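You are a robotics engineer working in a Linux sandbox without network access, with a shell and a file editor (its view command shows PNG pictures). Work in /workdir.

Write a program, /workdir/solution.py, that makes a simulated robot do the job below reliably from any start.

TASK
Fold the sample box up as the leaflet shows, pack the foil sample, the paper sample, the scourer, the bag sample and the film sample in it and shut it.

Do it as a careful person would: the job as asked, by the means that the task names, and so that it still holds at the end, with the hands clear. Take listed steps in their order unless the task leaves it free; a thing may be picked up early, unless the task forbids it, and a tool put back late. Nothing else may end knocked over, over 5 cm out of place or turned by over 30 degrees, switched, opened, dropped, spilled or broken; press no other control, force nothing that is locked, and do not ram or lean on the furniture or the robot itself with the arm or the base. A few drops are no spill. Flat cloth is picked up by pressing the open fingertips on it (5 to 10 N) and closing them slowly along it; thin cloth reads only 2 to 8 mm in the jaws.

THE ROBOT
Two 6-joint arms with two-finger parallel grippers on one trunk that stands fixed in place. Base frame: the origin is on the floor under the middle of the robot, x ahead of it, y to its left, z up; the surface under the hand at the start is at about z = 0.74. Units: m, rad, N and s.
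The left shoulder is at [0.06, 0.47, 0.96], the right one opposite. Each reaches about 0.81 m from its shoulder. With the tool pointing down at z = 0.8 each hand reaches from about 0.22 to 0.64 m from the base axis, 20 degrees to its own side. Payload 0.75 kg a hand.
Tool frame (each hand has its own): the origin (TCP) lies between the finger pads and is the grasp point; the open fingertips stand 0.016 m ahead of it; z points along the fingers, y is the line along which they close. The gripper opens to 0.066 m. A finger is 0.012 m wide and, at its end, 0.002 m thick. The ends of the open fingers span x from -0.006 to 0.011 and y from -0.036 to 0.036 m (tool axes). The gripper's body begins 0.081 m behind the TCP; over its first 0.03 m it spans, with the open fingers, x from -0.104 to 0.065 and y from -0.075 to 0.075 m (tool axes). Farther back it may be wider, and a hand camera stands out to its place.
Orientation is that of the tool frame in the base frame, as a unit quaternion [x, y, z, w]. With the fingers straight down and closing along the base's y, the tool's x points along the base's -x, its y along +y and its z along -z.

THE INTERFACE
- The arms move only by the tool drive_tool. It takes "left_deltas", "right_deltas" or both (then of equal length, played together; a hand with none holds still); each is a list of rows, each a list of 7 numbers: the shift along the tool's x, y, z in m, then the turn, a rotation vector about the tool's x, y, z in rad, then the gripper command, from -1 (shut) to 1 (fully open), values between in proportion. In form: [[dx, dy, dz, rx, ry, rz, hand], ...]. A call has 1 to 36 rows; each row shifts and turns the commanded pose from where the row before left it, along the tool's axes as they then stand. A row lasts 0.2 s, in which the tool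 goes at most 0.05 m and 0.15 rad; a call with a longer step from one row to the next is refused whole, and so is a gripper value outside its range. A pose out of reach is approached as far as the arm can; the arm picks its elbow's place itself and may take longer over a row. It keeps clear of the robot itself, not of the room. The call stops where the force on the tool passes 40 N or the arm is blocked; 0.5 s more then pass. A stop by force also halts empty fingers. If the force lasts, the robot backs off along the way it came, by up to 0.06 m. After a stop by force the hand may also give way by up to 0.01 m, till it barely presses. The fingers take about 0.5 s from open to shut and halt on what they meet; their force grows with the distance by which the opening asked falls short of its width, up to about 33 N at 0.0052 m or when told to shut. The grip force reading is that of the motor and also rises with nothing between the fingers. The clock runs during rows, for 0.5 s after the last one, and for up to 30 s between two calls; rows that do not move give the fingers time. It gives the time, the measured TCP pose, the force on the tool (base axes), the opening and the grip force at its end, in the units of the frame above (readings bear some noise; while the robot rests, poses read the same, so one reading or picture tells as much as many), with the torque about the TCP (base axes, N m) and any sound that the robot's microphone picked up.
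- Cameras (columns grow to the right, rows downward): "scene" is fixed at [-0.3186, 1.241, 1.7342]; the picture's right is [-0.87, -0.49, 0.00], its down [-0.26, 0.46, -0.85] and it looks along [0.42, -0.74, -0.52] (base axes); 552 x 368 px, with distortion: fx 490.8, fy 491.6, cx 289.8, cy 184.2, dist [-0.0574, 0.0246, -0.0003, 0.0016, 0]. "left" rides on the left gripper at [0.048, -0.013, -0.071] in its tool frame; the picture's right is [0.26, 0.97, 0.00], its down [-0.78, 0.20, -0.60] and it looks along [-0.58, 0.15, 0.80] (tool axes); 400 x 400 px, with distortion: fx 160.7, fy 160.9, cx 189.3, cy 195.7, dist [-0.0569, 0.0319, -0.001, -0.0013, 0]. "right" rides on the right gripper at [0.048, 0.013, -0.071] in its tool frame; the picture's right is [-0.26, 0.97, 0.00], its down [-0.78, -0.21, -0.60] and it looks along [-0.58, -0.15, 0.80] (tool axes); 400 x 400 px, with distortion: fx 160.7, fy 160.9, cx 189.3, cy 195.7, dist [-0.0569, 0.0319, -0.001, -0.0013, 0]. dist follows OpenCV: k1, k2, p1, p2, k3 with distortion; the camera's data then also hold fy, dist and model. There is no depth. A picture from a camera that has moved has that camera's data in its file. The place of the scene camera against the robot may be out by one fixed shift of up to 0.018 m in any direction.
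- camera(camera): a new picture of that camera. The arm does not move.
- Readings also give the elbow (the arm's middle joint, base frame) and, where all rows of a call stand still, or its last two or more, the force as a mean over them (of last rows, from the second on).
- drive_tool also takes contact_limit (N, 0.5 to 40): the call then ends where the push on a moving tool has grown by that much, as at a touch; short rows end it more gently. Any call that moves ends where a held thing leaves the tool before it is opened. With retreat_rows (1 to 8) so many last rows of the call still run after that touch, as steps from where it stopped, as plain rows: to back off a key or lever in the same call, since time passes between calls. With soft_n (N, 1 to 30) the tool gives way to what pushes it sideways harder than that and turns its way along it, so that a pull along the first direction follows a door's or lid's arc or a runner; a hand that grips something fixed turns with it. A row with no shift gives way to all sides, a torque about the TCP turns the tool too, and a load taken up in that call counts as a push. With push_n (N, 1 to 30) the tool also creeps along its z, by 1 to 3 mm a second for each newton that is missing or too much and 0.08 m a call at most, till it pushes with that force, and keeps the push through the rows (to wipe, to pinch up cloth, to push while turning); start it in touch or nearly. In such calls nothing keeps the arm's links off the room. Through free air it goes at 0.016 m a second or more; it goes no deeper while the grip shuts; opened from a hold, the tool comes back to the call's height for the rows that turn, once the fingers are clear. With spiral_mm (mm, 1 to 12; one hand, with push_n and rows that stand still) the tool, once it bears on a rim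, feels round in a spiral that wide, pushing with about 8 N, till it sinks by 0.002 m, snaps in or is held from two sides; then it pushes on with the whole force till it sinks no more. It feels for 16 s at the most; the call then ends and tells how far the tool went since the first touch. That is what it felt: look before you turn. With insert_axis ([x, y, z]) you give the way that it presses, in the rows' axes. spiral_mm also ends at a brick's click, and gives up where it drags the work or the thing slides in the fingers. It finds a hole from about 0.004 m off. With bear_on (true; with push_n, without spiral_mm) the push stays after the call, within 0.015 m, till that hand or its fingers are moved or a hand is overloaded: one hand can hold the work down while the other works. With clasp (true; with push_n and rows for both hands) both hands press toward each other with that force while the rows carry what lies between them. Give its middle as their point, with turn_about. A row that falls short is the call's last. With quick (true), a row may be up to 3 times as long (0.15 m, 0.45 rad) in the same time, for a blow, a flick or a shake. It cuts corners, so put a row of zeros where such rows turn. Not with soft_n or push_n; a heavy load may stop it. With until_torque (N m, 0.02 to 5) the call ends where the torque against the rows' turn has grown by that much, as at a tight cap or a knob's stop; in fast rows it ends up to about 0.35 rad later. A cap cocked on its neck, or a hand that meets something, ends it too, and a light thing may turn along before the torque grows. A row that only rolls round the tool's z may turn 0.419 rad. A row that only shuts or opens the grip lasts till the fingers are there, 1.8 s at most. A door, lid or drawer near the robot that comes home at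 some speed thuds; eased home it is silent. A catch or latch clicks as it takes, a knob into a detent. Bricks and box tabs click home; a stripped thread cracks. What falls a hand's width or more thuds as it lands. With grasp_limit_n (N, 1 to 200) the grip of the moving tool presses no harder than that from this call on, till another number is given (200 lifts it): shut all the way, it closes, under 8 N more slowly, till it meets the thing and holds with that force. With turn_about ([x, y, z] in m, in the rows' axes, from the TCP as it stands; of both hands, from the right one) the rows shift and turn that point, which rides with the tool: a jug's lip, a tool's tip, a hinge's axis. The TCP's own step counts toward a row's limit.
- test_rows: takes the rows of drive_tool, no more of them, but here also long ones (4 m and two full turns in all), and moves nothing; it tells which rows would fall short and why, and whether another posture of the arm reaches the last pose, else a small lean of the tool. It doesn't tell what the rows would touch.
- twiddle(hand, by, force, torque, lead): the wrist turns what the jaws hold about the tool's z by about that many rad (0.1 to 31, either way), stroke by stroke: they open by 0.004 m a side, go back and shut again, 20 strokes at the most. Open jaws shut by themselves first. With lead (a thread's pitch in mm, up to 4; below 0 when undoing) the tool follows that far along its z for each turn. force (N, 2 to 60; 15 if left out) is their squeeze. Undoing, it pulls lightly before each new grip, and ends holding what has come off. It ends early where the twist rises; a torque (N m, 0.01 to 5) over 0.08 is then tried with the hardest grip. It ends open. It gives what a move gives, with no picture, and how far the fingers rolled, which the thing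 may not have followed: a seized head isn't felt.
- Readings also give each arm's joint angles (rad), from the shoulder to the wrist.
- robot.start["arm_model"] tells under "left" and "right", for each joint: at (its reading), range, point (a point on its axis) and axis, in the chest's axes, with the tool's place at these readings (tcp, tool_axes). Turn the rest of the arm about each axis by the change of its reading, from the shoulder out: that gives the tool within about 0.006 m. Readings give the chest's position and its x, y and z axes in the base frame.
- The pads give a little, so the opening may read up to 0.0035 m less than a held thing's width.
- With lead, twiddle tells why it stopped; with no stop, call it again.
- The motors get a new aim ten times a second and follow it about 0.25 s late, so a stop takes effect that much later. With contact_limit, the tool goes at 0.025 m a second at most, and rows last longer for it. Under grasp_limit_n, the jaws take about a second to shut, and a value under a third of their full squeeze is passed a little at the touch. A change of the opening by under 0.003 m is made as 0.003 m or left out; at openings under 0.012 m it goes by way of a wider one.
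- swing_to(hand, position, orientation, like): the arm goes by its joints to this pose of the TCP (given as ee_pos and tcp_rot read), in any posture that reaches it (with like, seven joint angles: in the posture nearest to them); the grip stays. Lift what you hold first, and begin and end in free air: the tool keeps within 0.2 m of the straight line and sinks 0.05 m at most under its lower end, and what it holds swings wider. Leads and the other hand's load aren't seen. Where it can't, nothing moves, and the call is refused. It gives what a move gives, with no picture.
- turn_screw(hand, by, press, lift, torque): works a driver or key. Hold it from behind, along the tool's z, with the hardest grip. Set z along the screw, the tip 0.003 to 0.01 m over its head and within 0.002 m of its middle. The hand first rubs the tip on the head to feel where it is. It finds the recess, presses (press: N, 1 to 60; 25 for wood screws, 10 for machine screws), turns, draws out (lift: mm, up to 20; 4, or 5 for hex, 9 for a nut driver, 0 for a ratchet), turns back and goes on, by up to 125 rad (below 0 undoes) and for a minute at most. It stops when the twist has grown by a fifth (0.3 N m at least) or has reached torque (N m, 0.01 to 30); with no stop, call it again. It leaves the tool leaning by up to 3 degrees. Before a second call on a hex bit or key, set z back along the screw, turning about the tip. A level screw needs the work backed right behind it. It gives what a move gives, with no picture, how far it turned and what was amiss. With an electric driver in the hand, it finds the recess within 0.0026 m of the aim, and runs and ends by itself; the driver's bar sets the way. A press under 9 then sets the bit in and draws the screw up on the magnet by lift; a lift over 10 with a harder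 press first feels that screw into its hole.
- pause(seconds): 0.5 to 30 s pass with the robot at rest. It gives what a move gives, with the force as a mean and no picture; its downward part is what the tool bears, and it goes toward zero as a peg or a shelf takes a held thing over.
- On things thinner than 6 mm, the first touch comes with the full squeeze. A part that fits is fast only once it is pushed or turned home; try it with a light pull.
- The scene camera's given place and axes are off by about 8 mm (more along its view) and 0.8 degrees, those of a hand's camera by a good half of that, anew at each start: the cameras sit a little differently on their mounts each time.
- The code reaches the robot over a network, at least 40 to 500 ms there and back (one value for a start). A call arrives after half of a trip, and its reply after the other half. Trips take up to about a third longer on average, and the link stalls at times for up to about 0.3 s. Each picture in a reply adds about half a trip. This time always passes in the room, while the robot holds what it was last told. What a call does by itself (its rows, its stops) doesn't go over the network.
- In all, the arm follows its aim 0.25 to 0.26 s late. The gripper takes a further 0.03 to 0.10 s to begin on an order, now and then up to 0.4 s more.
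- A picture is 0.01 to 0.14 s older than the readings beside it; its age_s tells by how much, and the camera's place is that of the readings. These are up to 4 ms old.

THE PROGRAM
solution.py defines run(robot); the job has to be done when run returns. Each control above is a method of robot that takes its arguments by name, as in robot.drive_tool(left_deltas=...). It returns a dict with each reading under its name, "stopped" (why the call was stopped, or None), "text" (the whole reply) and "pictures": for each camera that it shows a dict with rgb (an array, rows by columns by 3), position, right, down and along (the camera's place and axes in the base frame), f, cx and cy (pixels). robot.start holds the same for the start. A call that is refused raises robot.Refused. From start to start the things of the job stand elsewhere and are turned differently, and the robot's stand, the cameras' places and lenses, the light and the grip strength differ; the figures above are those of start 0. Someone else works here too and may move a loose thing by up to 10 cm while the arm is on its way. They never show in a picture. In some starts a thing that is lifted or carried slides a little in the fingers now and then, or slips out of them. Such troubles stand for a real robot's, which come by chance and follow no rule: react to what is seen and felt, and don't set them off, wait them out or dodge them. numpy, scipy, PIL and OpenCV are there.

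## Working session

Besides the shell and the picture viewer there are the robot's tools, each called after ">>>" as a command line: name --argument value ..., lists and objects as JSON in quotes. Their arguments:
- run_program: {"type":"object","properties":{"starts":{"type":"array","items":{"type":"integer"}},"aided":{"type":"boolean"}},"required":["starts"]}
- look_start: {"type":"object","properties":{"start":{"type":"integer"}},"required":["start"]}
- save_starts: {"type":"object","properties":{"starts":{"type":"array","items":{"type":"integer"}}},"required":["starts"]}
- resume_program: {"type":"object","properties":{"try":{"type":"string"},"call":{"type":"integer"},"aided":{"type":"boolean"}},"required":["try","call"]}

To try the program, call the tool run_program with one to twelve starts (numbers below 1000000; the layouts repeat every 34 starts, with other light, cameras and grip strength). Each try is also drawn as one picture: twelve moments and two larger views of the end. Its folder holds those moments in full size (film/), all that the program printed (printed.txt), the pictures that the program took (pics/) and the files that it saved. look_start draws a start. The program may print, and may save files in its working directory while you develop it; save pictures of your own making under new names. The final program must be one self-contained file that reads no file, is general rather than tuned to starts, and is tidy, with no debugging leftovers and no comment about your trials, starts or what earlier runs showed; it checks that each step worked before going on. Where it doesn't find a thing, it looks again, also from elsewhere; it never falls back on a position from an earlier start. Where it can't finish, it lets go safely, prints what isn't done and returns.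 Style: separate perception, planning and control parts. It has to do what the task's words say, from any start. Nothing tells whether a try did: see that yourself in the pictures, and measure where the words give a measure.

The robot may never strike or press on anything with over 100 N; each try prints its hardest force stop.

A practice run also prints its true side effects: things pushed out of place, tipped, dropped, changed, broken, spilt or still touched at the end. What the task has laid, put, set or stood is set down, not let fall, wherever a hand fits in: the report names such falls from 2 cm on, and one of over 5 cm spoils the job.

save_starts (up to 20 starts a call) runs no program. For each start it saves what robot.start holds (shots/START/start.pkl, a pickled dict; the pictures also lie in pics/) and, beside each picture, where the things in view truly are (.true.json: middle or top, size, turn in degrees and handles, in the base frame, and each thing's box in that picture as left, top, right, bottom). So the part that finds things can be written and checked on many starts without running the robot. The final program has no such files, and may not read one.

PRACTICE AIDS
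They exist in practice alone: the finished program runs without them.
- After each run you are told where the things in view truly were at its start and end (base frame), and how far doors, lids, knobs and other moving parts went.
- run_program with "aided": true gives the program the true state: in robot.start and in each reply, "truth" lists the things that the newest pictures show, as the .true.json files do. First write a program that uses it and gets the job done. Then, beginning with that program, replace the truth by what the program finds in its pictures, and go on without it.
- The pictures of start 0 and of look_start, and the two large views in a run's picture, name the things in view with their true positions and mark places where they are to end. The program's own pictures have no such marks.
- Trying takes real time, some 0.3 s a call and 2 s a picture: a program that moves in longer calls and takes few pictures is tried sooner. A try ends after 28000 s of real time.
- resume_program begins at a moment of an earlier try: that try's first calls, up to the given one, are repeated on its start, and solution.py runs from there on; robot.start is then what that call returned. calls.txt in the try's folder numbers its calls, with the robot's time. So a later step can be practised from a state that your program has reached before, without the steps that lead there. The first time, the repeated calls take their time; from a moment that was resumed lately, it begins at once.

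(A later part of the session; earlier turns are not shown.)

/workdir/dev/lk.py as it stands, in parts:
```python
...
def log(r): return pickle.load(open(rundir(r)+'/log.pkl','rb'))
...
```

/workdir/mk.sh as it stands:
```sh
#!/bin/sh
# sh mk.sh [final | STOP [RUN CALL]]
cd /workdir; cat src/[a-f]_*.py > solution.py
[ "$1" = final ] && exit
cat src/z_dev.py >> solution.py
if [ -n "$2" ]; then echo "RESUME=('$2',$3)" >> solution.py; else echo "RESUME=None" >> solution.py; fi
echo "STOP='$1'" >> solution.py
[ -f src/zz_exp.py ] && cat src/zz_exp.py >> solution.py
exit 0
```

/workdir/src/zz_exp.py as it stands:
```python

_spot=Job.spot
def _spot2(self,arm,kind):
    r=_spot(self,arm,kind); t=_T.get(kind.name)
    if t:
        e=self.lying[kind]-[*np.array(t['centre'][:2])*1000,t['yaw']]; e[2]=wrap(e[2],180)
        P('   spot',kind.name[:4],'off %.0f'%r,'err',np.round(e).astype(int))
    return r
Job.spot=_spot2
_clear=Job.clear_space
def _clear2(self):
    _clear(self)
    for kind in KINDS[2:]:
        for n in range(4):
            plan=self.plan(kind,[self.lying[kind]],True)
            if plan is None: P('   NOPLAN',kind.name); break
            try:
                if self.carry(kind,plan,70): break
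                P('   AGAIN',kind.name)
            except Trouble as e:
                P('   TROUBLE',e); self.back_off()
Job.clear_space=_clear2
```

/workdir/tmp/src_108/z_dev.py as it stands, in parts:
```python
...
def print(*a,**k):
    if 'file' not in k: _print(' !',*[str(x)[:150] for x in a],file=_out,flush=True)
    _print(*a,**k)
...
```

```bash
cd /workdir; cat src/e_moves2.py; cat tmp/slip.py | head -20; python3 - <<'E'
exec(open('/workdir/dev/lk.py').read())
for n,c,k,rep,T in log('109_start1057'):
    if 59<=n<=68 and 'time' in rep:
        t=T.get('paper sample',{})
        print(n,c,len(k.get('left_deltas',[])),{a:b for a,b in k.items() if 'deltas' not in a and a not in('position','orientation','like')},np.round(np.array(rep['left_ee_pos'])*1000),round(rep['left_finger_gap']*1000,1),rep['left_grasp_force'],t.get('centre'),t.get('n'))
E
```

```text
# ------------------------------------------------------------------------------------------------------
# Moves with a sample
# ------------------------------------------------------------------------------------------------------

SAMPLE_SQUEEZE = 8.0


def pick_up(arm, kind, pose):
    """From just over a sample: comes down, takes it lightly and lifts it off."""
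    arm.correct()
    arm.descend(shift(z=22) @ pose, shift(z=8) @ pose, pose)
    arm.stay(gap=0, wait=6, grasp_limit_n=SAMPLE_SQUEEZE)
    if not kind.height - 5 < arm.gap < kind.width + 8:
        raise Trouble(f"the jaws missed the {kind.name}")
    arm.carrying = kind
    arm.move(shift(z=12) @ pose, step=6)
    arm.relax()


def set_down(arm, pose, height, aside=(0, 0)):
    """Carries the sample at a height over the table, comes down `aside` of a pose, eases it there and lets go."""
    def raised(pose):
        return above(arm, pose, max(20.0, TABLE + height - pose[2, 3]))

    entry, width = shift(*aside) @ pose, arm.carrying.width
    arm.move(raised(arm.goal), step=20)
    arm.check_grip()
    arm.glide(raised(entry))
    arm.move(shift(z=min(arm.goal[2, 3] - pose[2, 3], 72)) @ entry, step=20)
    arm.correct()
    arm.descend(shift(z=30) @ entry, shift(z=12) @ entry)
    arm.correct()
    arm.move(shift(z=7) @ pose, shift(z=0.5) @ pose, step=6)
    arm.check_grip()
    arm.carrying = None
    arm.stay(gap=width + 6, wait=3)
    arm.move(shift(z=25) @ pose, step=10)
    arm.relax()
    arm.move(shift(z=70) @ pose, above(arm, pose, 150))


exec(open('/workdir/dev/lk.py').read())
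r,a,b,name=sys.argv[1],int(sys.argv[2]),int(sys.argv[3]),sys.argv[4]
kind=[k for k in KINDS if k.name.startswith(name)][0]; h=kind.hand; job=state(r)
for n,c,k,rep,T in log(r):
    if a<=n<=b and 'time' in rep and c!='swing_to':
        t=T[kind.name]; q=np.delete(np.array(rep[h+'_joint angles']),2); P=job.arms[h].true_pose(q)
        print(n,c[:2],'t%.1f'%rep['time'],P[:3,3].round(),'g%.1f/%.0f'%(rep[h+'_finger_gap']*1000,rep[h+'_grasp_force']),np.round(np.array(t['centre'])*1000),round(t['yaw']),'' if t['n']==n else 'old',(rep['stopped'] or '')[:18],[l for l in rep['text'].split('\n') if l.startswith('heard')] or '')
59 drive_tool 4 {} [650. 222. 772.] 65.9 0.0 [0.644, 0.222, 0.751] 59
60 drive_tool 3 {} [649. 222. 762.] 65.9 0.0 [0.644, 0.222, 0.751] 60
61 drive_tool 7 {'grasp_limit_n': 8.0} [648. 221. 762.] 33.0 7.8 [0.644, 0.221, 0.751] 61
62 drive_tool 3 {} [648. 221. 775.] 33.0 7.4 [0.644, 0.221, 0.764] 62
63 drive_tool 3 {} [649. 221. 811.] 18.7 0.1 [0.644, 0.222, 0.751] 63
64 drive_tool 1 {} [653. 219. 828.] 0.0 25.8 [0.644, 0.222, 0.751] 64
65 drive_tool 3 {} [656. 218. 845.] 14.1 0.1 [0.644, 0.222, 0.751] 65
66 drive_tool 4 {} [648. 221. 906.] 14.1 0.1 [0.644, 0.222, 0.751] 66
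67 swing_to 0 {'hand': 'left'} [363. 324. 974.] 14.1 0.0 [0.644, 0.222, 0.751] 67
68 drive_tool 5 {} [304. 269. 918.] 64.0 0.0 [0.644, 0.222, 0.751] 68
```

```bash
cd /workdir; mv src/zz_exp.py tmp/zz_exp_spots.py; sh mk.sh final; python3 -m py_compile solution.py && echo ok; awk 'length>120' solution.py | wc -l; grep -c -E "truth|pickle|RESUME|STOP" solution.py; cp solution.py tmp/solution_110.py; rm -rf tmp/src_110; cp -r src tmp/src_110; md5sum solution.py; ls runs | sed 's/.*start//' | sort -n | uniq | tr '\n' ' '
```

```text
ok
0
0
dcf5a55e55aa9c59cd95693b652f07f3  solution.py
5 8 34 36 37 39 40 42 43 44 47 48 49 51 52 53 54 55 57 58 59 61 63 64 65 66 67 69 72 75 77 79 80 84 90 94 96 103 108 112 116 204 206 208 213 215 218 220 224 228 230 232 235 239 241 243 245 248 250 251 253 256 257 260 263 266 269 271 275 279 283 307 309 311 312 313 314 316 318 319 321 323 324 1003 1038 1057 1091 
```

>>> run_program --starts '[343,358,359,361,362,363,365,367,369,370,372,373]' --aided false

```text
start 343: the program ran to its end; ended at 1140 s after 725 calls; force stops 0; side effects: none; picture: runs/110_start343/film.png
truly, at the start (base frame, m): sample box middle [0.34, -0.067, 0.741], turned 172.0 degrees; foil sample middle [0.304, 0.271, 0.751], turned 126.0 degrees; sample box inside top [0.34, -0.069, 0.743], turned 172.0 degrees; paper sample middle [0.644, 0.222, 0.751], turned -25.0 degrees; scourer middle [0.477, -0.569, 0.751], turned 58.0 degrees; bag sample middle [0.275, -0.479, 0.753], turned -17.0 degrees; film sample middle [0.516, -0.475, 0.753], turned -4.0 degrees; sample box left lid wing middle [0.434, -0.314, 0.741], turned to 0.0 degrees (shut 90.0, open 0.0); sample box lid middle [0.309, -0.293, 0.741], turned to 0.0 degrees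 (shut 90.0, open 0.0); sample box lid flap middle [0.295, -0.399, 0.741], turned to 0.0 degrees (shut 90.0, open 0.0); sample box front wall middle [0.356, 0.049, 0.741], turned to -0.0 degrees (shut 90.0, open 0.0); sample box left back ear middle [0.46, -0.2, 0.741], turned to 0.0 degrees (shut 90.0, open 0.0); sample box right front ear middle [0.22, 0.065, 0.741], turned to -0.0 degrees (shut 90.0, open 0.0); sample box wall top middle [0.36, 0.079, 0.741], turned to -0.0 degrees (shut 90.0, open 0.0); sample box inner wall middle [0.364, 0.109, 0.741], turned to -0.0 degrees (shut 90.0, open 0.0); sample box right side middle [0.205, -0.049, 0.741], turned to 0.0 degrees (shut 90.0, open 0.0)
truly, at the end (base frame, m): sample box middle [0.388, 0.032, 0.741], turned 179.0 degrees; foil sample middle [0.451, 0.027, 0.754], turned -90.0 degrees; sample box inside top [0.387, 0.03, 0.743], turned 179.0 degrees; paper sample middle [0.405, 0.024, 0.754], turned -92.0 degrees; sample box wall top middle [0.389, 0.118, 0.797], turned to 80.8 degrees (shut 90.0, open 0.0); sample box front wall middle [0.389, 0.121, 0.769], turned to 89.6 degrees (shut 90.0, open 0.0); sample box inner wall middle [0.389, 0.115, 0.771], turned to 99.5 degrees (shut 90.0, open 0.0); sample box back wall middle [0.386, -0.058, 0.769], turned to 87.7 degrees (shut 90.0, open 0.0); sample box right back ear middle [0.307, -0.053, 0.769], turned to 89.5 degrees (shut 90.0, open 0.0); sample box lid middle [0.387, 0.025, 0.795], turned to 93.0 degrees (shut 90.0, open 0.0); sample box left back ear middle [0.466, -0.055, 0.769], turned to 89.5 degrees (shut 90.0, open 0.0); sample box right lid wing middle [0.282, 0.029, 0.774], turned to 88.1 degrees (shut 90.0, open 0.0); sample box right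 side middle [0.278, 0.033, 0.769], turned to 89.7 degrees (shut 90.0, open 0.0); guide bar middle [0.539, 0.569, 0.751], turned 0.0 degrees; sample box left side middle [0.496, 0.03, 0.769], turned to 90.2 degrees (shut 90.0, open 0.0)
truly, parts that move: sample box left lid wing turns from 90 (shut) to 0 (open) degrees: 0 at the start, 0 to 172 on the way, 89.1 at the end; sample box lid turns from 90 (shut) to 0 (open) degrees: 0 at the start, -2.2 to 93 on the way, 93 at the end; sample box lid flap turns from 90 (shut) to 0 (open) degrees: 0 at the start, 0 to 113.5 on the way, 85.6 at the end; sample box front wall turns from 90 (shut) to 0 (open) degrees: -0 at the start, -0.1 to 90.6 on the way, 89.6 at the end; sample box left back ear turns from 90 (shut) to 0 (open) degrees: 0 at the start, -72.3 to 172 on the way, 89.5 at the end; sample box right front ear turns from 90 (shut) to 0 (open) degrees: -0 at the start, -75.5 to 172 on the way, 89.6 at the end; sample box wall top turns from 90 (shut) to 0 (open) degrees: -0 at the start, -1 to 85.2 on the way, 80.8 at the end; sample box inner wall turns from 90 (shut) to 0 (open) degrees: -0 at the start, -0.1 to 133.8 on the way, 99.5 at the end
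The box is folded, packed and shut.

start 358: the program ran to its end; ended at 1090 s after 729 calls; force stops 0; side effects: none; picture: runs/110_start358/film.png
truly, at the start (base frame, m): sample box middle [0.4, 0.028, 0.741], turned -172.0 degrees; foil sample middle [0.333, 0.429, 0.751], turned 132.0 degrees; sample box inside top [0.4, 0.027, 0.743], turned -172.0 degrees; paper sample middle [0.471, 0.324, 0.751], turned 123.0 degrees; scourer middle [0.42, -0.413, 0.751], turned -25.0 degrees; bag sample middle [0.271, -0.337, 0.753], turned 35.0 degrees; film sample middle [0.577, -0.333, 0.753], turned 19.0 degrees; sample box front wall middle [0.385, 0.144, 0.741], turned to -0.0 degrees (shut 90.0, open 0.0); sample box wall top middle [0.38, 0.175, 0.741], turned to -0.0 degrees (shut 90.0, open 0.0); sample box right front ear middle [0.25, 0.124, 0.741], turned to -0.0 degrees (shut 90.0, open 0.0); sample box inner wall middle [0.376, 0.205, 0.741], turned to -0.0 degrees (shut 90.0, open 0.0); sample box right side middle [0.265, 0.01, 0.741], turned to 0.0 degrees (shut 90.0, open 0.0); sample box lid middle [0.43, -0.198, 0.741], turned to 0.0 degrees (shut 90.0, open 0.0); sample box right lid wing middle [0.306, -0.218, 0.741], turned to 0.0 degrees (shut 90.0, open 0.0); sample box back wall middle [0.416, -0.087, 0.741], turned to -0.0 degrees (shut 90.0, open 0.0); sample box right back ear middle [0.28, -0.104, 0.741], turned to 0.0 degrees (shut 90.0, open 0.0)
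truly, at the end (base frame, m): sample box middle [0.381, 0.03, 0.741], turned 180.0 degrees; foil sample middle [0.446, 0.019, 0.754], turned -91.0 degrees; sample box inside top [0.381, 0.028, 0.743], turned 180.0 degrees; paper sample middle [0.4, 0.016, 0.754], turned 90.0 degrees; sample box wall top middle [0.382, 0.116, 0.797], turned to 79.8 degrees (shut 90.0, open 0.0); sample box front wall middle [0.382, 0.119, 0.769], turned to 89.6 degrees (shut 90.0, open 0.0); sample box inner wall middle [0.382, 0.113, 0.771], turned to 100.5 degrees (shut 90.0, open 0.0); sample box back wall middle [0.381, -0.06, 0.769], turned to 87.7 degrees (shut 90.0, open 0.0); sample box right back ear middle [0.301, -0.055, 0.769], turned to 89.5 degrees (shut 90.0, open 0.0); sample box lid middle [0.381, 0.023, 0.796], turned to 92.9 degrees (shut 90.0, open 0.0); sample box left back ear middle [0.46, -0.057, 0.769], turned to 89.5 degrees (shut 90.0, open 0.0); sample box right lid wing middle [0.276, 0.027, 0.774], turned to 88.1 degrees (shut 90.0, open 0.0); sample box right side middle [0.272, 0.031, 0.769], turned to 89.8 degrees (shut 90.0, open 0.0); sample box left lid wing middle [0.486, 0.025, 0.774], turned to 88.5 degrees (shut 90.0, open 0.0); sample box left side middle [0.491, 0.029, 0.769], turned to 89.8 degrees (shut 90.0, open 0.0); guide bar middle [0.539, 0.669, 0.751], turned 0.0 degrees
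truly, parts that move: sample box front wall turns from 90 (shut) to 0 (open) degrees: -0 at the start, -0.1 to 90.5 on the way, 89.6 at the end; sample box wall top turns from 90 (shut) to 0 (open) degrees: -0 at the start, -0 to 81.6 on the way, 79.8 at the end; sample box right front ear turns from 90 (shut) to 0 (open) degrees: -0 at the start, -77.2 to 172 on the way, 89.6 at the end; sample box inner wall turns from 90 (shut) to 0 (open) degrees: -0 at the start, -0.1 to 125.4 on the way, 100.5 at the end; sample box right side turns from 90 (shut) to 0 (open) degrees: 0 at the start, 0 to 161.1 on the way, 89.8 at the end; sample box lid turns from 90 (shut) to 0 (open) degrees: 0 at the start, -1.4 to 92.9 on the way, 92.9 at the end; sample box right lid wing turns from 90 (shut) to 0 (open) degrees: 0 at the start, 0 to 170.4 on the way, 88.1 at the end; sample box back wall turns from 90 (shut) to 0 (open) degrees: -0 at the start, -0.1 to 90.5 on the way, 87.7 at the end
The box is folded, packed and shut.

start 359: the program ran to its end; ended at 1414 s after 744 calls; force stops 0; side effects: none; picture: runs/110_start359/film.png
truly, at the start (base frame, m): sample box middle [0.33, 0.053, 0.741], turned 173.0 degrees; foil sample middle [0.294, 0.39, 0.751], turned 173.0 degrees; sample box inside top [0.329, 0.051, 0.743], turned 173.0 degrees; paper sample middle [0.535, 0.342, 0.751], turned -151.0 degrees; scourer middle [0.41, -0.475, 0.751], turned -20.0 degrees; bag sample middle [0.282, -0.367, 0.753], turned 16.0 degrees; film sample middle [0.502, -0.351, 0.753], turned 12.0 degrees; sample box left lid wing middle [0.425, -0.193, 0.741], turned to 0.0 degrees (shut 90.0, open 0.0); sample box lid middle [0.301, -0.174, 0.741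], turned to 0.0 degrees (shut 90.0, open 0.0); sample box lid flap middle [0.287, -0.28, 0.741], turned to 0.0 degrees (shut 90.0, open 0.0); sample box back wall middle [0.315, -0.063, 0.741], turned to -0.0 degrees (shut 90.0, open 0.0); sample box left back ear middle [0.45, -0.079, 0.741], turned to 0.0 degrees (shut 90.0, open 0.0); sample box front wall middle [0.344, 0.168, 0.741], turned to -0.0 degrees (shut 90.0, open 0.0); sample box right lid wing middle [0.175, -0.161, 0.741], turned to 0.0 degrees (shut 90.0, open 0.0); sample box wall top middle [0.348, 0.199, 0.741], turned to -0.0 degrees (shut 90.0, open 0.0); sample box inner wall middle [0.352, 0.229, 0.741], turned to -0.0 degrees (shut 90.0, open 0.0)
truly, at the end (base frame, m): sample box middle [0.384, 0.033, 0.741], turned 180.0 degrees; foil sample middle [0.448, 0.021, 0.754], turned -90.0 degrees; sample box inside top [0.384, 0.031, 0.743], turned 180.0 degrees; paper sample middle [0.401, 0.021, 0.754], turned -90.0 degrees; sample box wall top middle [0.384, 0.119, 0.797], turned to 83.8 degrees (shut 90.0, open 0.0); sample box inner wall middle [0.384, 0.116, 0.77], turned to 96.7 degrees (shut 90.0, open 0.0); sample box back wall middle [0.384, -0.057, 0.769], turned to 87.8 degrees (shut 90.0, open 0.0); sample box right back ear middle [0.305, -0.053, 0.768], turned to 89.8 degrees (shut 90.0, open 0.0); sample box lid middle [0.384, 0.026, 0.793], turned to 94.4 degrees (shut 90.0, open 0.0); sample box left back ear middle [0.463, -0.053, 0.768], turned to 89.5 degrees (shut 90.0, open 0.0); sample box right side middle [0.275, 0.033, 0.769], turned to 91.3 degrees (shut 90.0, open 0.0); sample box right lid wing middle [0.279, 0.029, 0.772], turned to 89.6 degrees (shut 90.0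, open 0.0); sample box left side middle [0.492, 0.033, 0.769], turned to 91.3 degrees (shut 90.0, open 0.0); sample box left lid wing middle [0.488, 0.028, 0.772], turned to 90.4 degrees (shut 90.0, open 0.0); guide bar middle [0.539, 0.669, 0.751], turned 0.0 degrees
truly, parts that move: sample box left lid wing turns from 90 (shut) to 0 (open) degrees: 0 at the start, 0 to 172 on the way, 90.4 at the end; sample box lid turns from 90 (shut) to 0 (open) degrees: 0 at the start, -1.2 to 94.4 on the way, 94.4 at the end; sample box lid flap turns from 90 (shut) to 0 (open) degrees: 0 at the start, 0 to 118.1 on the way, 84 at the end; sample box back wall turns from 90 (shut) to 0 (open) degrees: -0 at the start, -0.1 to 90.5 on the way, 87.8 at the end; sample box left back ear turns from 90 (shut) to 0 (open) degrees: 0 at the start, -73.3 to 172 on the way, 89.5 at the end; sample box front wall turns from 90 (shut) to 0 (open) degrees: -0 at the start, -0.1 to 90.6 on the way, 89.6 at the end; sample box right lid wing turns from 90 (shut) to 0 (open) degrees: 0 at the start, 0 to 171.9 on the way, 89.6 at the end; sample box wall top turns from 90 (shut) to 0 (open) degrees: -0 at the start, -0.4 to 86.7 on the way, 83.8 at the end
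The box is folded, packed and shut.

start 361: the program ran to its end; ended at 1115 s after 750 calls; force stops 0; side effects: none; picture: runs/110_start361/film.png
truly, at the start (base frame, m): sample box middle [0.377, 0.08, 0.741], turned 168.0 degrees; foil sample middle [0.519, 0.334, 0.751], turned -171.0 degrees; sample box inside top [0.376, 0.078, 0.743], turned 168.0 degrees; paper sample middle [0.326, 0.386, 0.751], turned 147.0 degrees; scourer middle [0.452, -0.486, 0.751], turned 41.0 degrees; bag sample middle [0.388, -0.327, 0.753], turned -1.0 degrees; film sample middle [0.56, -0.293, 0.753], turned 16.0 degrees; sample box front wall middle [0.401, 0.194, 0.741], turned to -0.0 degrees (shut 90.0, open 0.0); sample box wall top middle [0.407, 0.224, 0.741], turned to -0.0 degrees (shut 90.0, open 0.0); sample box inner wall middle [0.413, 0.254, 0.741], turned to -0.0 degrees (shut 90.0, open 0.0); sample box right front ear middle [0.267, 0.221, 0.741], turned to -0.0 degrees (shut 90.0, open 0.0); sample box left front ear middle [0.534, 0.165, 0.741], turned to -0.0 degrees (shut 90.0, open 0.0); sample box right side middle [0.243, 0.108, 0.741], turned to 0.0 degrees (shut 90.0, open 0.0); sample box left side middle [0.511, 0.052, 0.741], turned to 0.0 degrees (shut 90.0, open 0.0); sample box back wall middle [0.353, -0.034, 0.741], turned to -0.0 degrees (shut 90.0, open 0.0); sample box lid middle [0.33, -0.143, 0.741], turned to 0.0 degrees (shut 90.0, open 0.0)
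truly, at the end (base frame, m): sample box middle [0.389, 0.035, 0.741], turned -180.0 degrees; foil sample middle [0.454, 0.029, 0.754], turned 90.0 degrees; sample box inside top [0.389, 0.034, 0.743], turned -180.0 degrees; paper sample middle [0.408, 0.025, 0.754], turned -90.0 degrees; sample box wall top middle [0.389, 0.121, 0.797], turned to 81.8 degrees (shut 90.0, open 0.0); sample box front wall middle [0.389, 0.125, 0.769], turned to 89.6 degrees (shut 90.0, open 0.0); sample box inner wall middle [0.389, 0.118, 0.77], turned to 98.6 degrees (shut 90.0, open 0.0); sample box back wall middle [0.39, -0.055, 0.769], turned to 87.7 degrees (shut 90.0, open 0.0); sample box right back ear middle [0.31, -0.051, 0.769], turned to 89.6 degrees (shut 90.0, open 0.0); sample box lid middle [0.389, 0.028, 0.795], turned to 93.0 degrees (shut 90.0, open 0.0); sample box left back ear middle [0.47, -0.05, 0.769], turned to 89.6 degrees (shut 90.0, open 0.0); sample box right lid wing middle [0.284, 0.031, 0.774], turned to 88.1 degrees (shut 90.0, open 0.0); sample box right side middle [0.28, 0.035, 0.769], turned to 89.4 degrees (shut 90.0, open 0.0); sample box left lid wing middle [0.495, 0.032, 0.774], turned to 88.5 degrees (shut 90.0, open 0.0); sample box left side middle [0.499, 0.036, 0.769], turned to 89.4 degrees (shut 90.0, open 0.0)
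truly, parts that move: sample box front wall turns from 90 (shut) to 0 (open) degrees: -0 at the start, -0.1 to 90.6 on the way, 89.6 at the end; sample box wall top turns from 90 (shut) to 0 (open) degrees: -0 at the start, -0.3 to 83.6 on the way, 81.8 at the end; sample box inner wall turns from 90 (shut) to 0 (open) degrees: -0 at the start, -0.1 to 126.7 on the way, 98.6 at the end; sample box right front ear turns from 90 (shut) to 0 (open) degrees: -0 at the start, -74 to 172 on the way, 89.6 at the end; sample box left front ear turns from 90 (shut) to 0 (open) degrees: -0 at the start, -45 to 172 on the way, 89.6 at the end; sample box right side turns from 90 (shut) to 0 (open) degrees: 0 at the start, 0 to 160.4 on the way, 89.4 at the end; sample box left side turns from 90 (shut) to 0 (open) degrees: 0 at the start, 0 to 151.5 on the way, 89.4 at the end; sample box back wall turns from 90 (shut) to 0 (open) degrees: -0 at the start, -0.1 to 90.5 on the way, 87.7 at the end
The box is folded, packed and shut.

start 362: the program ran to its end; ended at 974 s after 648 calls; force stops 0; side effects: none; picture: runs/110_start362/film.png
truly, at the start (base frame, m): sample box middle [0.37, 0.008, 0.741], turned 178.0 degrees; foil sample middle [0.371, 0.319, 0.751], turned 147.0 degrees; sample box inside top [0.37, 0.007, 0.743], turned 178.0 degrees; paper sample middle [0.676, 0.366, 0.751], turned 180.0 degrees; scourer middle [0.333, -0.501, 0.751], turned 41.0 degrees; bag sample middle [0.32, -0.415, 0.753], turned 2.0 degrees; film sample middle [0.554, -0.4, 0.753], turned 21.0 degrees; sample box front wall middle [0.373, 0.125, 0.741], turned to -0.0 degrees (shut 90.0, open 0.0); sample box wall top middle [0.374, 0.156, 0.741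], turned to -0.0 degrees (shut 90.0, open 0.0); sample box inner wall middle [0.375, 0.186, 0.741], turned to -0.0 degrees (shut 90.0, open 0.0); sample box right front ear middle [0.237, 0.127, 0.741], turned to -0.0 degrees (shut 90.0, open 0.0); sample box right side middle [0.233, 0.012, 0.741], turned to 0.0 degrees (shut 90.0, open 0.0); sample box lid middle [0.363, -0.22, 0.741], turned to 0.0 degrees (shut 90.0, open 0.0); sample box left front ear middle [0.51, 0.119, 0.741], turned to -0.0 degrees (shut 90.0, open 0.0); sample box back wall middle [0.367, -0.108, 0.741], turned to -0.0 degrees (shut 90.0, open 0.0); sample box left side middle [0.507, 0.004, 0.741], turned to 0.0 degrees (shut 90.0, open 0.0)
truly, at the end (base frame, m): sample box middle [0.388, 0.028, 0.741], turned 179.0 degrees; foil sample middle [0.451, 0.014, 0.754], turned -91.0 degrees; sample box inside top [0.388, 0.026, 0.743], turned 179.0 degrees; paper sample middle [0.405, 0.012, 0.754], turned 90.0 degrees; sample box wall top middle [0.389, 0.114, 0.797], turned to 81.5 degrees (shut 90.0, open 0.0); sample box front wall middle [0.389, 0.117, 0.769], turned to 89.6 degrees (shut 90.0, open 0.0); sample box inner wall middle [0.389, 0.11, 0.77], turned to 98.8 degrees (shut 90.0, open 0.0); sample box back wall middle [0.387, -0.062, 0.769], turned to 90.0 degrees (shut 90.0, open 0.0); sample box right back ear middle [0.307, -0.057, 0.769], turned to 89.6 degrees (shut 90.0, open 0.0); sample box lid middle [0.388, 0.023, 0.796], turned to 90.6 degrees (shut 90.0, open 0.0); sample box left back ear middle [0.467, -0.059, 0.769], turned to 89.6 degrees (shut 90.0, open 0.0); sample box right lid wing middle [0.283, 0.027, 0.774], turned to 89.7 degrees (shut 90.0, open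 0.0); sample box right side middle [0.279, 0.029, 0.769], turned to 89.3 degrees (shut 90.0, open 0.0); sample box left lid wing middle [0.493, 0.024, 0.774], turned to 88.9 degrees (shut 90.0, open 0.0); sample box left side middle [0.497, 0.026, 0.769], turned to 89.3 degrees (shut 90.0, open 0.0)
truly, parts that move: sample box front wall turns from 90 (shut) to 0 (open) degrees: -0 at the start, -0.1 to 90.6 on the way, 89.6 at the end; sample box wall top turns from 90 (shut) to 0 (open) degrees: -0 at the start, -0.2 to 81.5 on the way, 81.5 at the end; sample box inner wall turns from 90 (shut) to 0 (open) degrees: -0 at the start, -0.1 to 126.9 on the way, 98.8 at the end; sample box right front ear turns from 90 (shut) to 0 (open) degrees: -0 at the start, -72.6 to 172 on the way, 89.6 at the end; sample box right side turns from 90 (shut) to 0 (open) degrees: 0 at the start, 0 to 160.2 on the way, 89.3 at the end; sample box lid turns from 90 (shut) to 0 (open) degrees: 0 at the start, -1.5 to 90.6 on the way, 90.6 at the end; sample box left front ear turns from 90 (shut) to 0 (open) degrees: -0 at the start, -36.5 to 172 on the way, 89.6 at the end; sample box back wall turns from 90 (shut) to 0 (open) degrees: -0 at the start, -0 to 90.5 on the way, 90 at the end
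The box is folded, packed and shut.

start 363: the program ran to its end; ended at 1052 s after 665 calls; force stops 0; side effects: none; picture: runs/110_start363/film.png
truly, at the start (base frame, m): sample box middle [0.456, 0.043, 0.741], turned 163.0 degrees; foil sample middle [0.316, 0.35, 0.751], turned 160.0 degrees; sample box inside top [0.456, 0.041, 0.743], turned 163.0 degrees; paper sample middle [0.642, 0.382, 0.751], turned 120.0 degrees; scourer middle [0.439, -0.538, 0.751], turned 138.0 degrees; bag sample middle [0.341, -0.433, 0.753], turned -33.0 degrees; film sample middle [0.501, -0.41, 0.753], turned -4.0 degrees; sample box right side middle [0.325, 0.082, 0.741], turned to 0.0 degrees (shut 90.0, open 0.0); sample box lid middle [0.39, -0.176, 0.741], turned to 0.0 degrees (shut 90.0, open 0.0); sample box right front ear middle [0.359, 0.193, 0.741], turned to -0.0 degrees (shut 90.0, open 0.0); sample box lid flap middle [0.359, -0.278, 0.741], turned to 0.0 degrees (shut 90.0, open 0.0); sample box right lid wing middle [0.268, -0.142, 0.741], turned to 0.0 degrees (shut 90.0, open 0.0); sample box back wall middle [0.422, -0.069, 0.741], turned to -0.0 degrees (shut 90.0, open 0.0); sample box left lid wing middle [0.51, -0.215, 0.741], turned to 0.0 degrees (shut 90.0, open 0.0); sample box right back ear middle [0.292, -0.028, 0.741], turned to 0.0 degrees (shut 90.0, open 0.0); sample box front wall middle [0.49, 0.155, 0.741], turned to -0.0 degrees (shut 90.0, open 0.0)
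truly, at the end (base frame, m): sample box middle [0.397, 0.036, 0.741], turned -179.0 degrees; foil sample middle [0.46, 0.03, 0.754], turned -90.0 degrees; sample box inside top [0.397, 0.034, 0.743], turned -179.0 degrees; paper sample middle [0.415, 0.02, 0.754], turned 91.0 degrees; sample box wall top middle [0.396, 0.122, 0.797], turned to 80.6 degrees (shut 90.0, open 0.0); sample box front wall middle [0.396, 0.125, 0.769], turned to 89.6 degrees (shut 90.0, open 0.0); sample box inner wall middle [0.396, 0.118, 0.771], turned to 99.8 degrees (shut 90.0, open 0.0); sample box back wall middle [0.398, -0.054, 0.769], turned to 87.8 degrees (shut 90.0, open 0.0); sample box right back ear middle [0.318, -0.051, 0.769], turned to 89.5 degrees (shut 90.0, open 0.0); sample box lid middle [0.397, 0.029, 0.793], turned to 94.4 degrees (shut 90.0, open 0.0); sample box left back ear middle [0.477, -0.049, 0.769], turned to 89.5 degrees (shut 90.0, open 0.0); sample box right side middle [0.288, 0.035, 0.769], turned to 89.9 degrees (shut 90.0, open 0.0); sample box right lid wing middle [0.292, 0.03, 0.771], turned to 88.9 degrees (shut 90.0, open 0.0); sample box left side middle [0.506, 0.037, 0.769], turned to 90.0 degrees (shut 90.0, open 0.0); sample box left lid wing middle [0.502, 0.032, 0.771], turned to 89.1 degrees (shut 90.0, open 0.0); guide bar middle [0.589, 0.619, 0.751], turned 0.0 degrees
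truly, parts that move: sample box right side turns from 90 (shut) to 0 (open) degrees: 0 at the start, 0 to 159.8 on the way, 89.9 at the end; sample box lid turns from 90 (shut) to 0 (open) degrees: 0 at the start, -1.4 to 94.4 on the way, 94.4 at the end; sample box right front ear turns from 90 (shut) to 0 (open) degrees: -0 at the start, -74.9 to 172 on the way, 89.6 at the end; sample box lid flap turns from 90 (shut) to 0 (open) degrees: 0 at the start, 0 to 118.8 on the way, 84 at the end; sample box right lid wing turns from 90 (shut) to 0 (open) degrees: 0 at the start, 0 to 172 on the way, 88.9 at the end; sample box back wall turns from 90 (shut) to 0 (open) degrees: -0 at the start, -0.3 to 90.5 on the way, 87.8 at the end; sample box left lid wing turns from 90 (shut) to 0 (open) degrees: 0 at the start, 0 to 172 on the way, 89.1 at the end; sample box right back ear turns from 90 (shut) to 0 (open) degrees: 0 at the start, -74.8 to 172 on the way, 89.5 at the end
The box is folded, packed and shut.

start 365: the program ran to its end; ended at 1211 s after 679 calls; force stops 0; side effects: none; picture: runs/110_start365/film.png
truly, at the start (base frame, m): sample box middle [0.354, -0.045, 0.741], turned -176.0 degrees; foil sample middle [0.313, 0.244, 0.751], turned -39.0 degrees; sample box inside top [0.354, -0.047, 0.743], turned -176.0 degrees; paper sample middle [0.626, 0.21, 0.751], turned 166.0 degrees; scourer middle [0.403, -0.563, 0.751], turned -173.0 degrees; bag sample middle [0.319, -0.44, 0.753], turned 1.0 degrees; film sample middle [0.515, -0.451, 0.753], turned 7.0 degrees; sample box front wall middle [0.347, 0.071, 0.741], turned to -0.0 degrees (shut 90.0, open 0.0); sample box wall top middle [0.345, 0.102, 0.741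], turned to -0.0 degrees (shut 90.0, open 0.0); sample box left side middle [0.49, -0.037, 0.741], turned to 0.0 degrees (shut 90.0, open 0.0); sample box right side middle [0.217, -0.054, 0.741], turned to 0.0 degrees (shut 90.0, open 0.0); sample box inner wall middle [0.343, 0.132, 0.741], turned to -0.0 degrees (shut 90.0, open 0.0); sample box lid middle [0.368, -0.273, 0.741], turned to 0.0 degrees (shut 90.0, open 0.0); sample box back wall middle [0.361, -0.162, 0.741], turned to -0.0 degrees (shut 90.0, open 0.0); sample box lid flap middle [0.374, -0.38, 0.741], turned to 0.0 degrees (shut 90.0, open 0.0); sample box left front ear middle [0.483, 0.078, 0.741], turned to -0.0 degrees (shut 90.0, open 0.0)
truly, at the end (base frame, m): sample box middle [0.385, 0.03, 0.741], turned 180.0 degrees; foil sample middle [0.449, 0.016, 0.754], turned 90.0 degrees; sample box inside top [0.385, 0.028, 0.743], turned 180.0 degrees; paper sample middle [0.404, 0.013, 0.754], turned 90.0 degrees; sample box wall top middle [0.385, 0.116, 0.797], turned to 80.3 degrees (shut 90.0, open 0.0); sample box front wall middle [0.385, 0.119, 0.769], turned to 89.6 degrees (shut 90.0, open 0.0); sample box inner wall middle [0.385, 0.113, 0.771], turned to 100.1 degrees (shut 90.0, open 0.0); sample box back wall middle [0.385, -0.06, 0.769], turned to 87.8 degrees (shut 90.0, open 0.0); sample box right back ear middle [0.305, -0.056, 0.769], turned to 90.1 degrees (shut 90.0, open 0.0); sample box lid middle [0.385, 0.023, 0.796], turned to 92.9 degrees (shut 90.0, open 0.0); sample box left back ear middle [0.465, -0.056, 0.769], turned to 90.1 degrees (shut 90.0, open 0.0); sample box right lid wing middle [0.28, 0.026, 0.774], turned to 88.4 degrees (shut 90.0, open 0.0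); sample box right side middle [0.276, 0.03, 0.769], turned to 89.4 degrees (shut 90.0, open 0.0); sample box left side middle [0.495, 0.03, 0.769], turned to 89.4 degrees (shut 90.0, open 0.0); guide bar middle [0.539, 0.619, 0.751], turned 0.0 degrees; leaflet middle [0.729, -0.153, 0.873], turned -107.0 degrees
truly, parts that move: sample box front wall turns from 90 (shut) to 0 (open) degrees: -0 at the start, -0.1 to 90.6 on the way, 89.6 at the end; sample box wall top turns from 90 (shut) to 0 (open) degrees: -0 at the start, -0.4 to 83.5 on the way, 80.3 at the end; sample box left side turns from 90 (shut) to 0 (open) degrees: 0 at the start, 0 to 147.7 on the way, 89.4 at the end; sample box right side turns from 90 (shut) to 0 (open) degrees: 0 at the start, 0 to 160.8 on the way, 89.4 at the end; sample box inner wall turns from 90 (shut) to 0 (open) degrees: -0 at the start, -0.1 to 132.4 on the way, 100.1 at the end; sample box lid turns from 90 (shut) to 0 (open) degrees: 0 at the start, -1.3 to 92.9 on the way, 92.9 at the end; sample box back wall turns from 90 (shut) to 0 (open) degrees: -0 at the start, -0 to 90.5 on the way, 87.8 at the end; sample box lid flap turns from 90 (shut) to 0 (open) degrees: 0 at the start, 0 to 109.9 on the way, 85.7 at the end
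The box is folded, packed and shut.

start 367: the program ran to its end; ended at 1124 s after 706 calls; force stops 0; side effects: none; picture: runs/110_start367/film.png
truly, at the start (base frame, m): sample box middle [0.424, -0.045, 0.741], turned 175.0 degrees; foil sample middle [0.339, 0.287, 0.751], turned -5.0 degrees; sample box inside top [0.424, -0.047, 0.743], turned 175.0 degrees; paper sample middle [0.666, 0.237, 0.751], turned 141.0 degrees; scourer middle [0.398, -0.56, 0.751], turned -153.0 degrees; bag sample middle [0.343, -0.48, 0.753], turned -3.0 degrees; film sample middle [0.508, -0.463, 0.753], turned -21.0 degrees; sample box right front ear middle [0.298, 0.082, 0.741], turned to -0.0 degrees (shut 90.0, open 0.0); sample box front wall middle [0.435, 0.071, 0.741], turned to -0.0 degrees (shut 90.0, open 0.0); sample box wall top middle [0.437, 0.102, 0.741], turned to -0.0 degrees (shut 90.0, open 0.0); sample box right side middle [0.288, -0.033, 0.741], turned to 0.0 degrees (shut 90.0, open 0.0); sample box inner wall middle [0.44, 0.132, 0.741], turned to -0.0 degrees (shut 90.0, open 0.0); sample box lid flap middle [0.395, -0.379, 0.741], turned to 0.0 degrees (shut 90.0, open 0.0); sample box lid middle [0.404, -0.272, 0.741], turned to 0.0 degrees (shut 90.0, open 0.0); sample box right lid wing middle [0.278, -0.265, 0.741], turned to 0.0 degrees (shut 90.0, open 0.0); sample box left lid wing middle [0.53, -0.287, 0.741], turned to 0.0 degrees (shut 90.0, open 0.0)
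truly, at the end (base frame, m): sample box middle [0.395, 0.03, 0.741], turned 179.0 degrees; foil sample middle [0.459, 0.02, 0.754], turned 88.0 degrees; sample box inside top [0.395, 0.029, 0.743], turned 179.0 degrees; paper sample middle [0.414, 0.017, 0.754], turned 89.0 degrees; sample box wall top middle [0.396, 0.116, 0.797], turned to 80.1 degrees (shut 90.0, open 0.0); sample box front wall middle [0.396, 0.12, 0.769], turned to 89.6 degrees (shut 90.0, open 0.0); sample box inner wall middle [0.396, 0.113, 0.771], turned to 100.2 degrees (shut 90.0, open 0.0); sample box lid flap middle [0.396, 0.109, 0.772], turned to 85.7 degrees (shut 90.0, open 0.0); sample box back wall middle [0.393, -0.06, 0.769], turned to 87.7 degrees (shut 90.0, open 0.0); sample box right back ear middle [0.314, -0.054, 0.769], turned to 89.5 degrees (shut 90.0, open 0.0); sample box lid middle [0.395, 0.023, 0.796], turned to 92.8 degrees (shut 90.0, open 0.0); sample box left back ear middle [0.473, -0.057, 0.769], turned to 89.5 degrees (shut 90.0, open 0.0); sample box right lid wing middle [0.29, 0.028, 0.774], turned to 89.3 degrees (shut 90.0, open 0.0); sample box right side middle [0.286, 0.032, 0.769], turned to 90.1 degrees (shut 90.0, open 0.0); sample box left side middle [0.504, 0.028, 0.769], turned to 90.0 degrees (shut 90.0, open 0.0); guide bar middle [0.539, 0.619, 0.751], turned 0.0 degrees
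truly, parts that move: sample box right front ear turns from 90 (shut) to 0 (open) degrees: -0 at the start, -75.2 to 172 on the way, 89.6 at the end; sample box front wall turns from 90 (shut) to 0 (open) degrees: -0 at the start, -0.1 to 90.5 on the way, 89.6 at the end; sample box wall top turns from 90 (shut) to 0 (open) degrees: -0 at the start, -0.4 to 82.5 on the way, 80.1 at the end; sample box right side turns from 90 (shut) to 0 (open) degrees: 0 at the start, 0 to 160.3 on the way, 90.1 at the end; sample box inner wall turns from 90 (shut) to 0 (open) degrees: -0 at the start, -0.1 to 137.4 on the way, 100.2 at the end; sample box lid flap turns from 90 (shut) to 0 (open) degrees: 0 at the start, 0 to 113.3 on the way, 85.7 at the end; sample box lid turns from 90 (shut) to 0 (open) degrees: 0 at the start, -1.3 to 92.8 on the way, 92.8 at the end; sample box right lid wing turns from 90 (shut) to 0 (open) degrees: 0 at the start, 0 to 170.5 on the way, 89.3 at the end
The box is folded, packed and shut.

start 369: the program ran to its end; ended at 1140 s after 723 calls; force stops 0; side effects: none; picture: runs/110_start369/film.png
truly, at the start (base frame, m): sample box middle [0.396, 0.052, 0.741], turned 161.0 degrees; foil sample middle [0.366, 0.41, 0.751], turned -17.0 degrees; sample box inside top [0.395, 0.05, 0.743], turned 161.0 degrees; paper sample middle [0.536, 0.333, 0.751], turned 127.0 degrees; scourer middle [0.29, -0.49, 0.751], turned 73.0 degrees; bag sample middle [0.381, -0.363, 0.753], turned -9.0 degrees; film sample middle [0.556, -0.385, 0.753], turned 18.0 degrees; sample box lid middle [0.321, -0.164, 0.741], turned to 0.0 degrees (shut 90.0, open 0.0); sample box left lid wing middle [0.439, -0.208, 0.741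], turned to 0.0 degrees (shut 90.0, open 0.0); sample box lid flap middle [0.286, -0.265, 0.741], turned to 0.0 degrees (shut 90.0, open 0.0); sample box right side middle [0.267, 0.097, 0.741], turned to 0.0 degrees (shut 90.0, open 0.0); sample box right front ear middle [0.305, 0.205, 0.741], turned to -0.0 degrees (shut 90.0, open 0.0); sample box front wall middle [0.434, 0.162, 0.741], turned to -0.0 degrees (shut 90.0, open 0.0); sample box back wall middle [0.358, -0.058, 0.741], turned to -0.0 degrees (shut 90.0, open 0.0); sample box wall top middle [0.444, 0.191, 0.741], turned to -0.0 degrees (shut 90.0, open 0.0); sample box left back ear middle [0.487, -0.101, 0.741], turned to 0.0 degrees (shut 90.0, open 0.0)
truly, at the end (base frame, m): sample box middle [0.393, 0.032, 0.741], turned -180.0 degrees; foil sample middle [0.457, 0.019, 0.754], turned 90.0 degrees; sample box inside top [0.393, 0.03, 0.743], turned -180.0 degrees; paper sample middle [0.411, 0.018, 0.754], turned 91.0 degrees; sample box wall top middle [0.392, 0.118, 0.797], turned to 81.9 degrees (shut 90.0, open 0.0); sample box front wall middle [0.392, 0.121, 0.769], turned to 89.6 degrees (shut 90.0, open 0.0); sample box inner wall middle [0.392, 0.114, 0.77], turned to 98.4 degrees (shut 90.0, open 0.0); sample box lid flap middle [0.392, 0.11, 0.772], turned to 86.9 degrees (shut 90.0, open 0.0); sample box back wall middle [0.394, -0.058, 0.769], turned to 88.7 degrees (shut 90.0, open 0.0); sample box right back ear middle [0.314, -0.055, 0.769], turned to 89.5 degrees (shut 90.0, open 0.0); sample box lid middle [0.393, 0.026, 0.796], turned to 91.9 degrees (shut 90.0, open 0.0); sample box left back ear middle [0.473, -0.054, 0.769], turned to 89.5 degrees (shut 90.0, open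 0.0); sample box right lid wing middle [0.288, 0.028, 0.774], turned to 88.1 degrees (shut 90.0, open 0.0); sample box right side middle [0.283, 0.031, 0.769], turned to 89.3 degrees (shut 90.0, open 0.0); sample box left lid wing middle [0.498, 0.03, 0.774], turned to 89.2 degrees (shut 90.0, open 0.0); sample box left side middle [0.502, 0.033, 0.769], turned to 89.3 degrees (shut 90.0, open 0.0)
truly, parts that move: sample box lid turns from 90 (shut) to 0 (open) degrees: 0 at the start, -1.4 to 91.9 on the way, 91.9 at the end; sample box left lid wing turns from 90 (shut) to 0 (open) degrees: 0 at the start, 0 to 172 on the way, 89.2 at the end; sample box lid flap turns from 90 (shut) to 0 (open) degrees: 0 at the start, 0 to 110.4 on the way, 86.9 at the end; sample box right side turns from 90 (shut) to 0 (open) degrees: 0 at the start, 0 to 160.8 on the way, 89.3 at the end; sample box right front ear turns from 90 (shut) to 0 (open) degrees: -0 at the start, -77 to 172 on the way, 89.6 at the end; sample box front wall turns from 90 (shut) to 0 (open) degrees: -0 at the start, -0.1 to 90.6 on the way, 89.6 at the end; sample box back wall turns from 90 (shut) to 0 (open) degrees: -0 at the start, -0.1 to 90.5 on the way, 88.7 at the end; sample box wall top turns from 90 (shut) to 0 (open) degrees: -0 at the start, -0.6 to 82.1 on the way, 81.9 at the end
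The box is folded, packed and shut.

start 370: the program ran to its end; ended at 1090 s after 721 calls; force stops 0; side effects: none; picture: runs/110_start370/film.png
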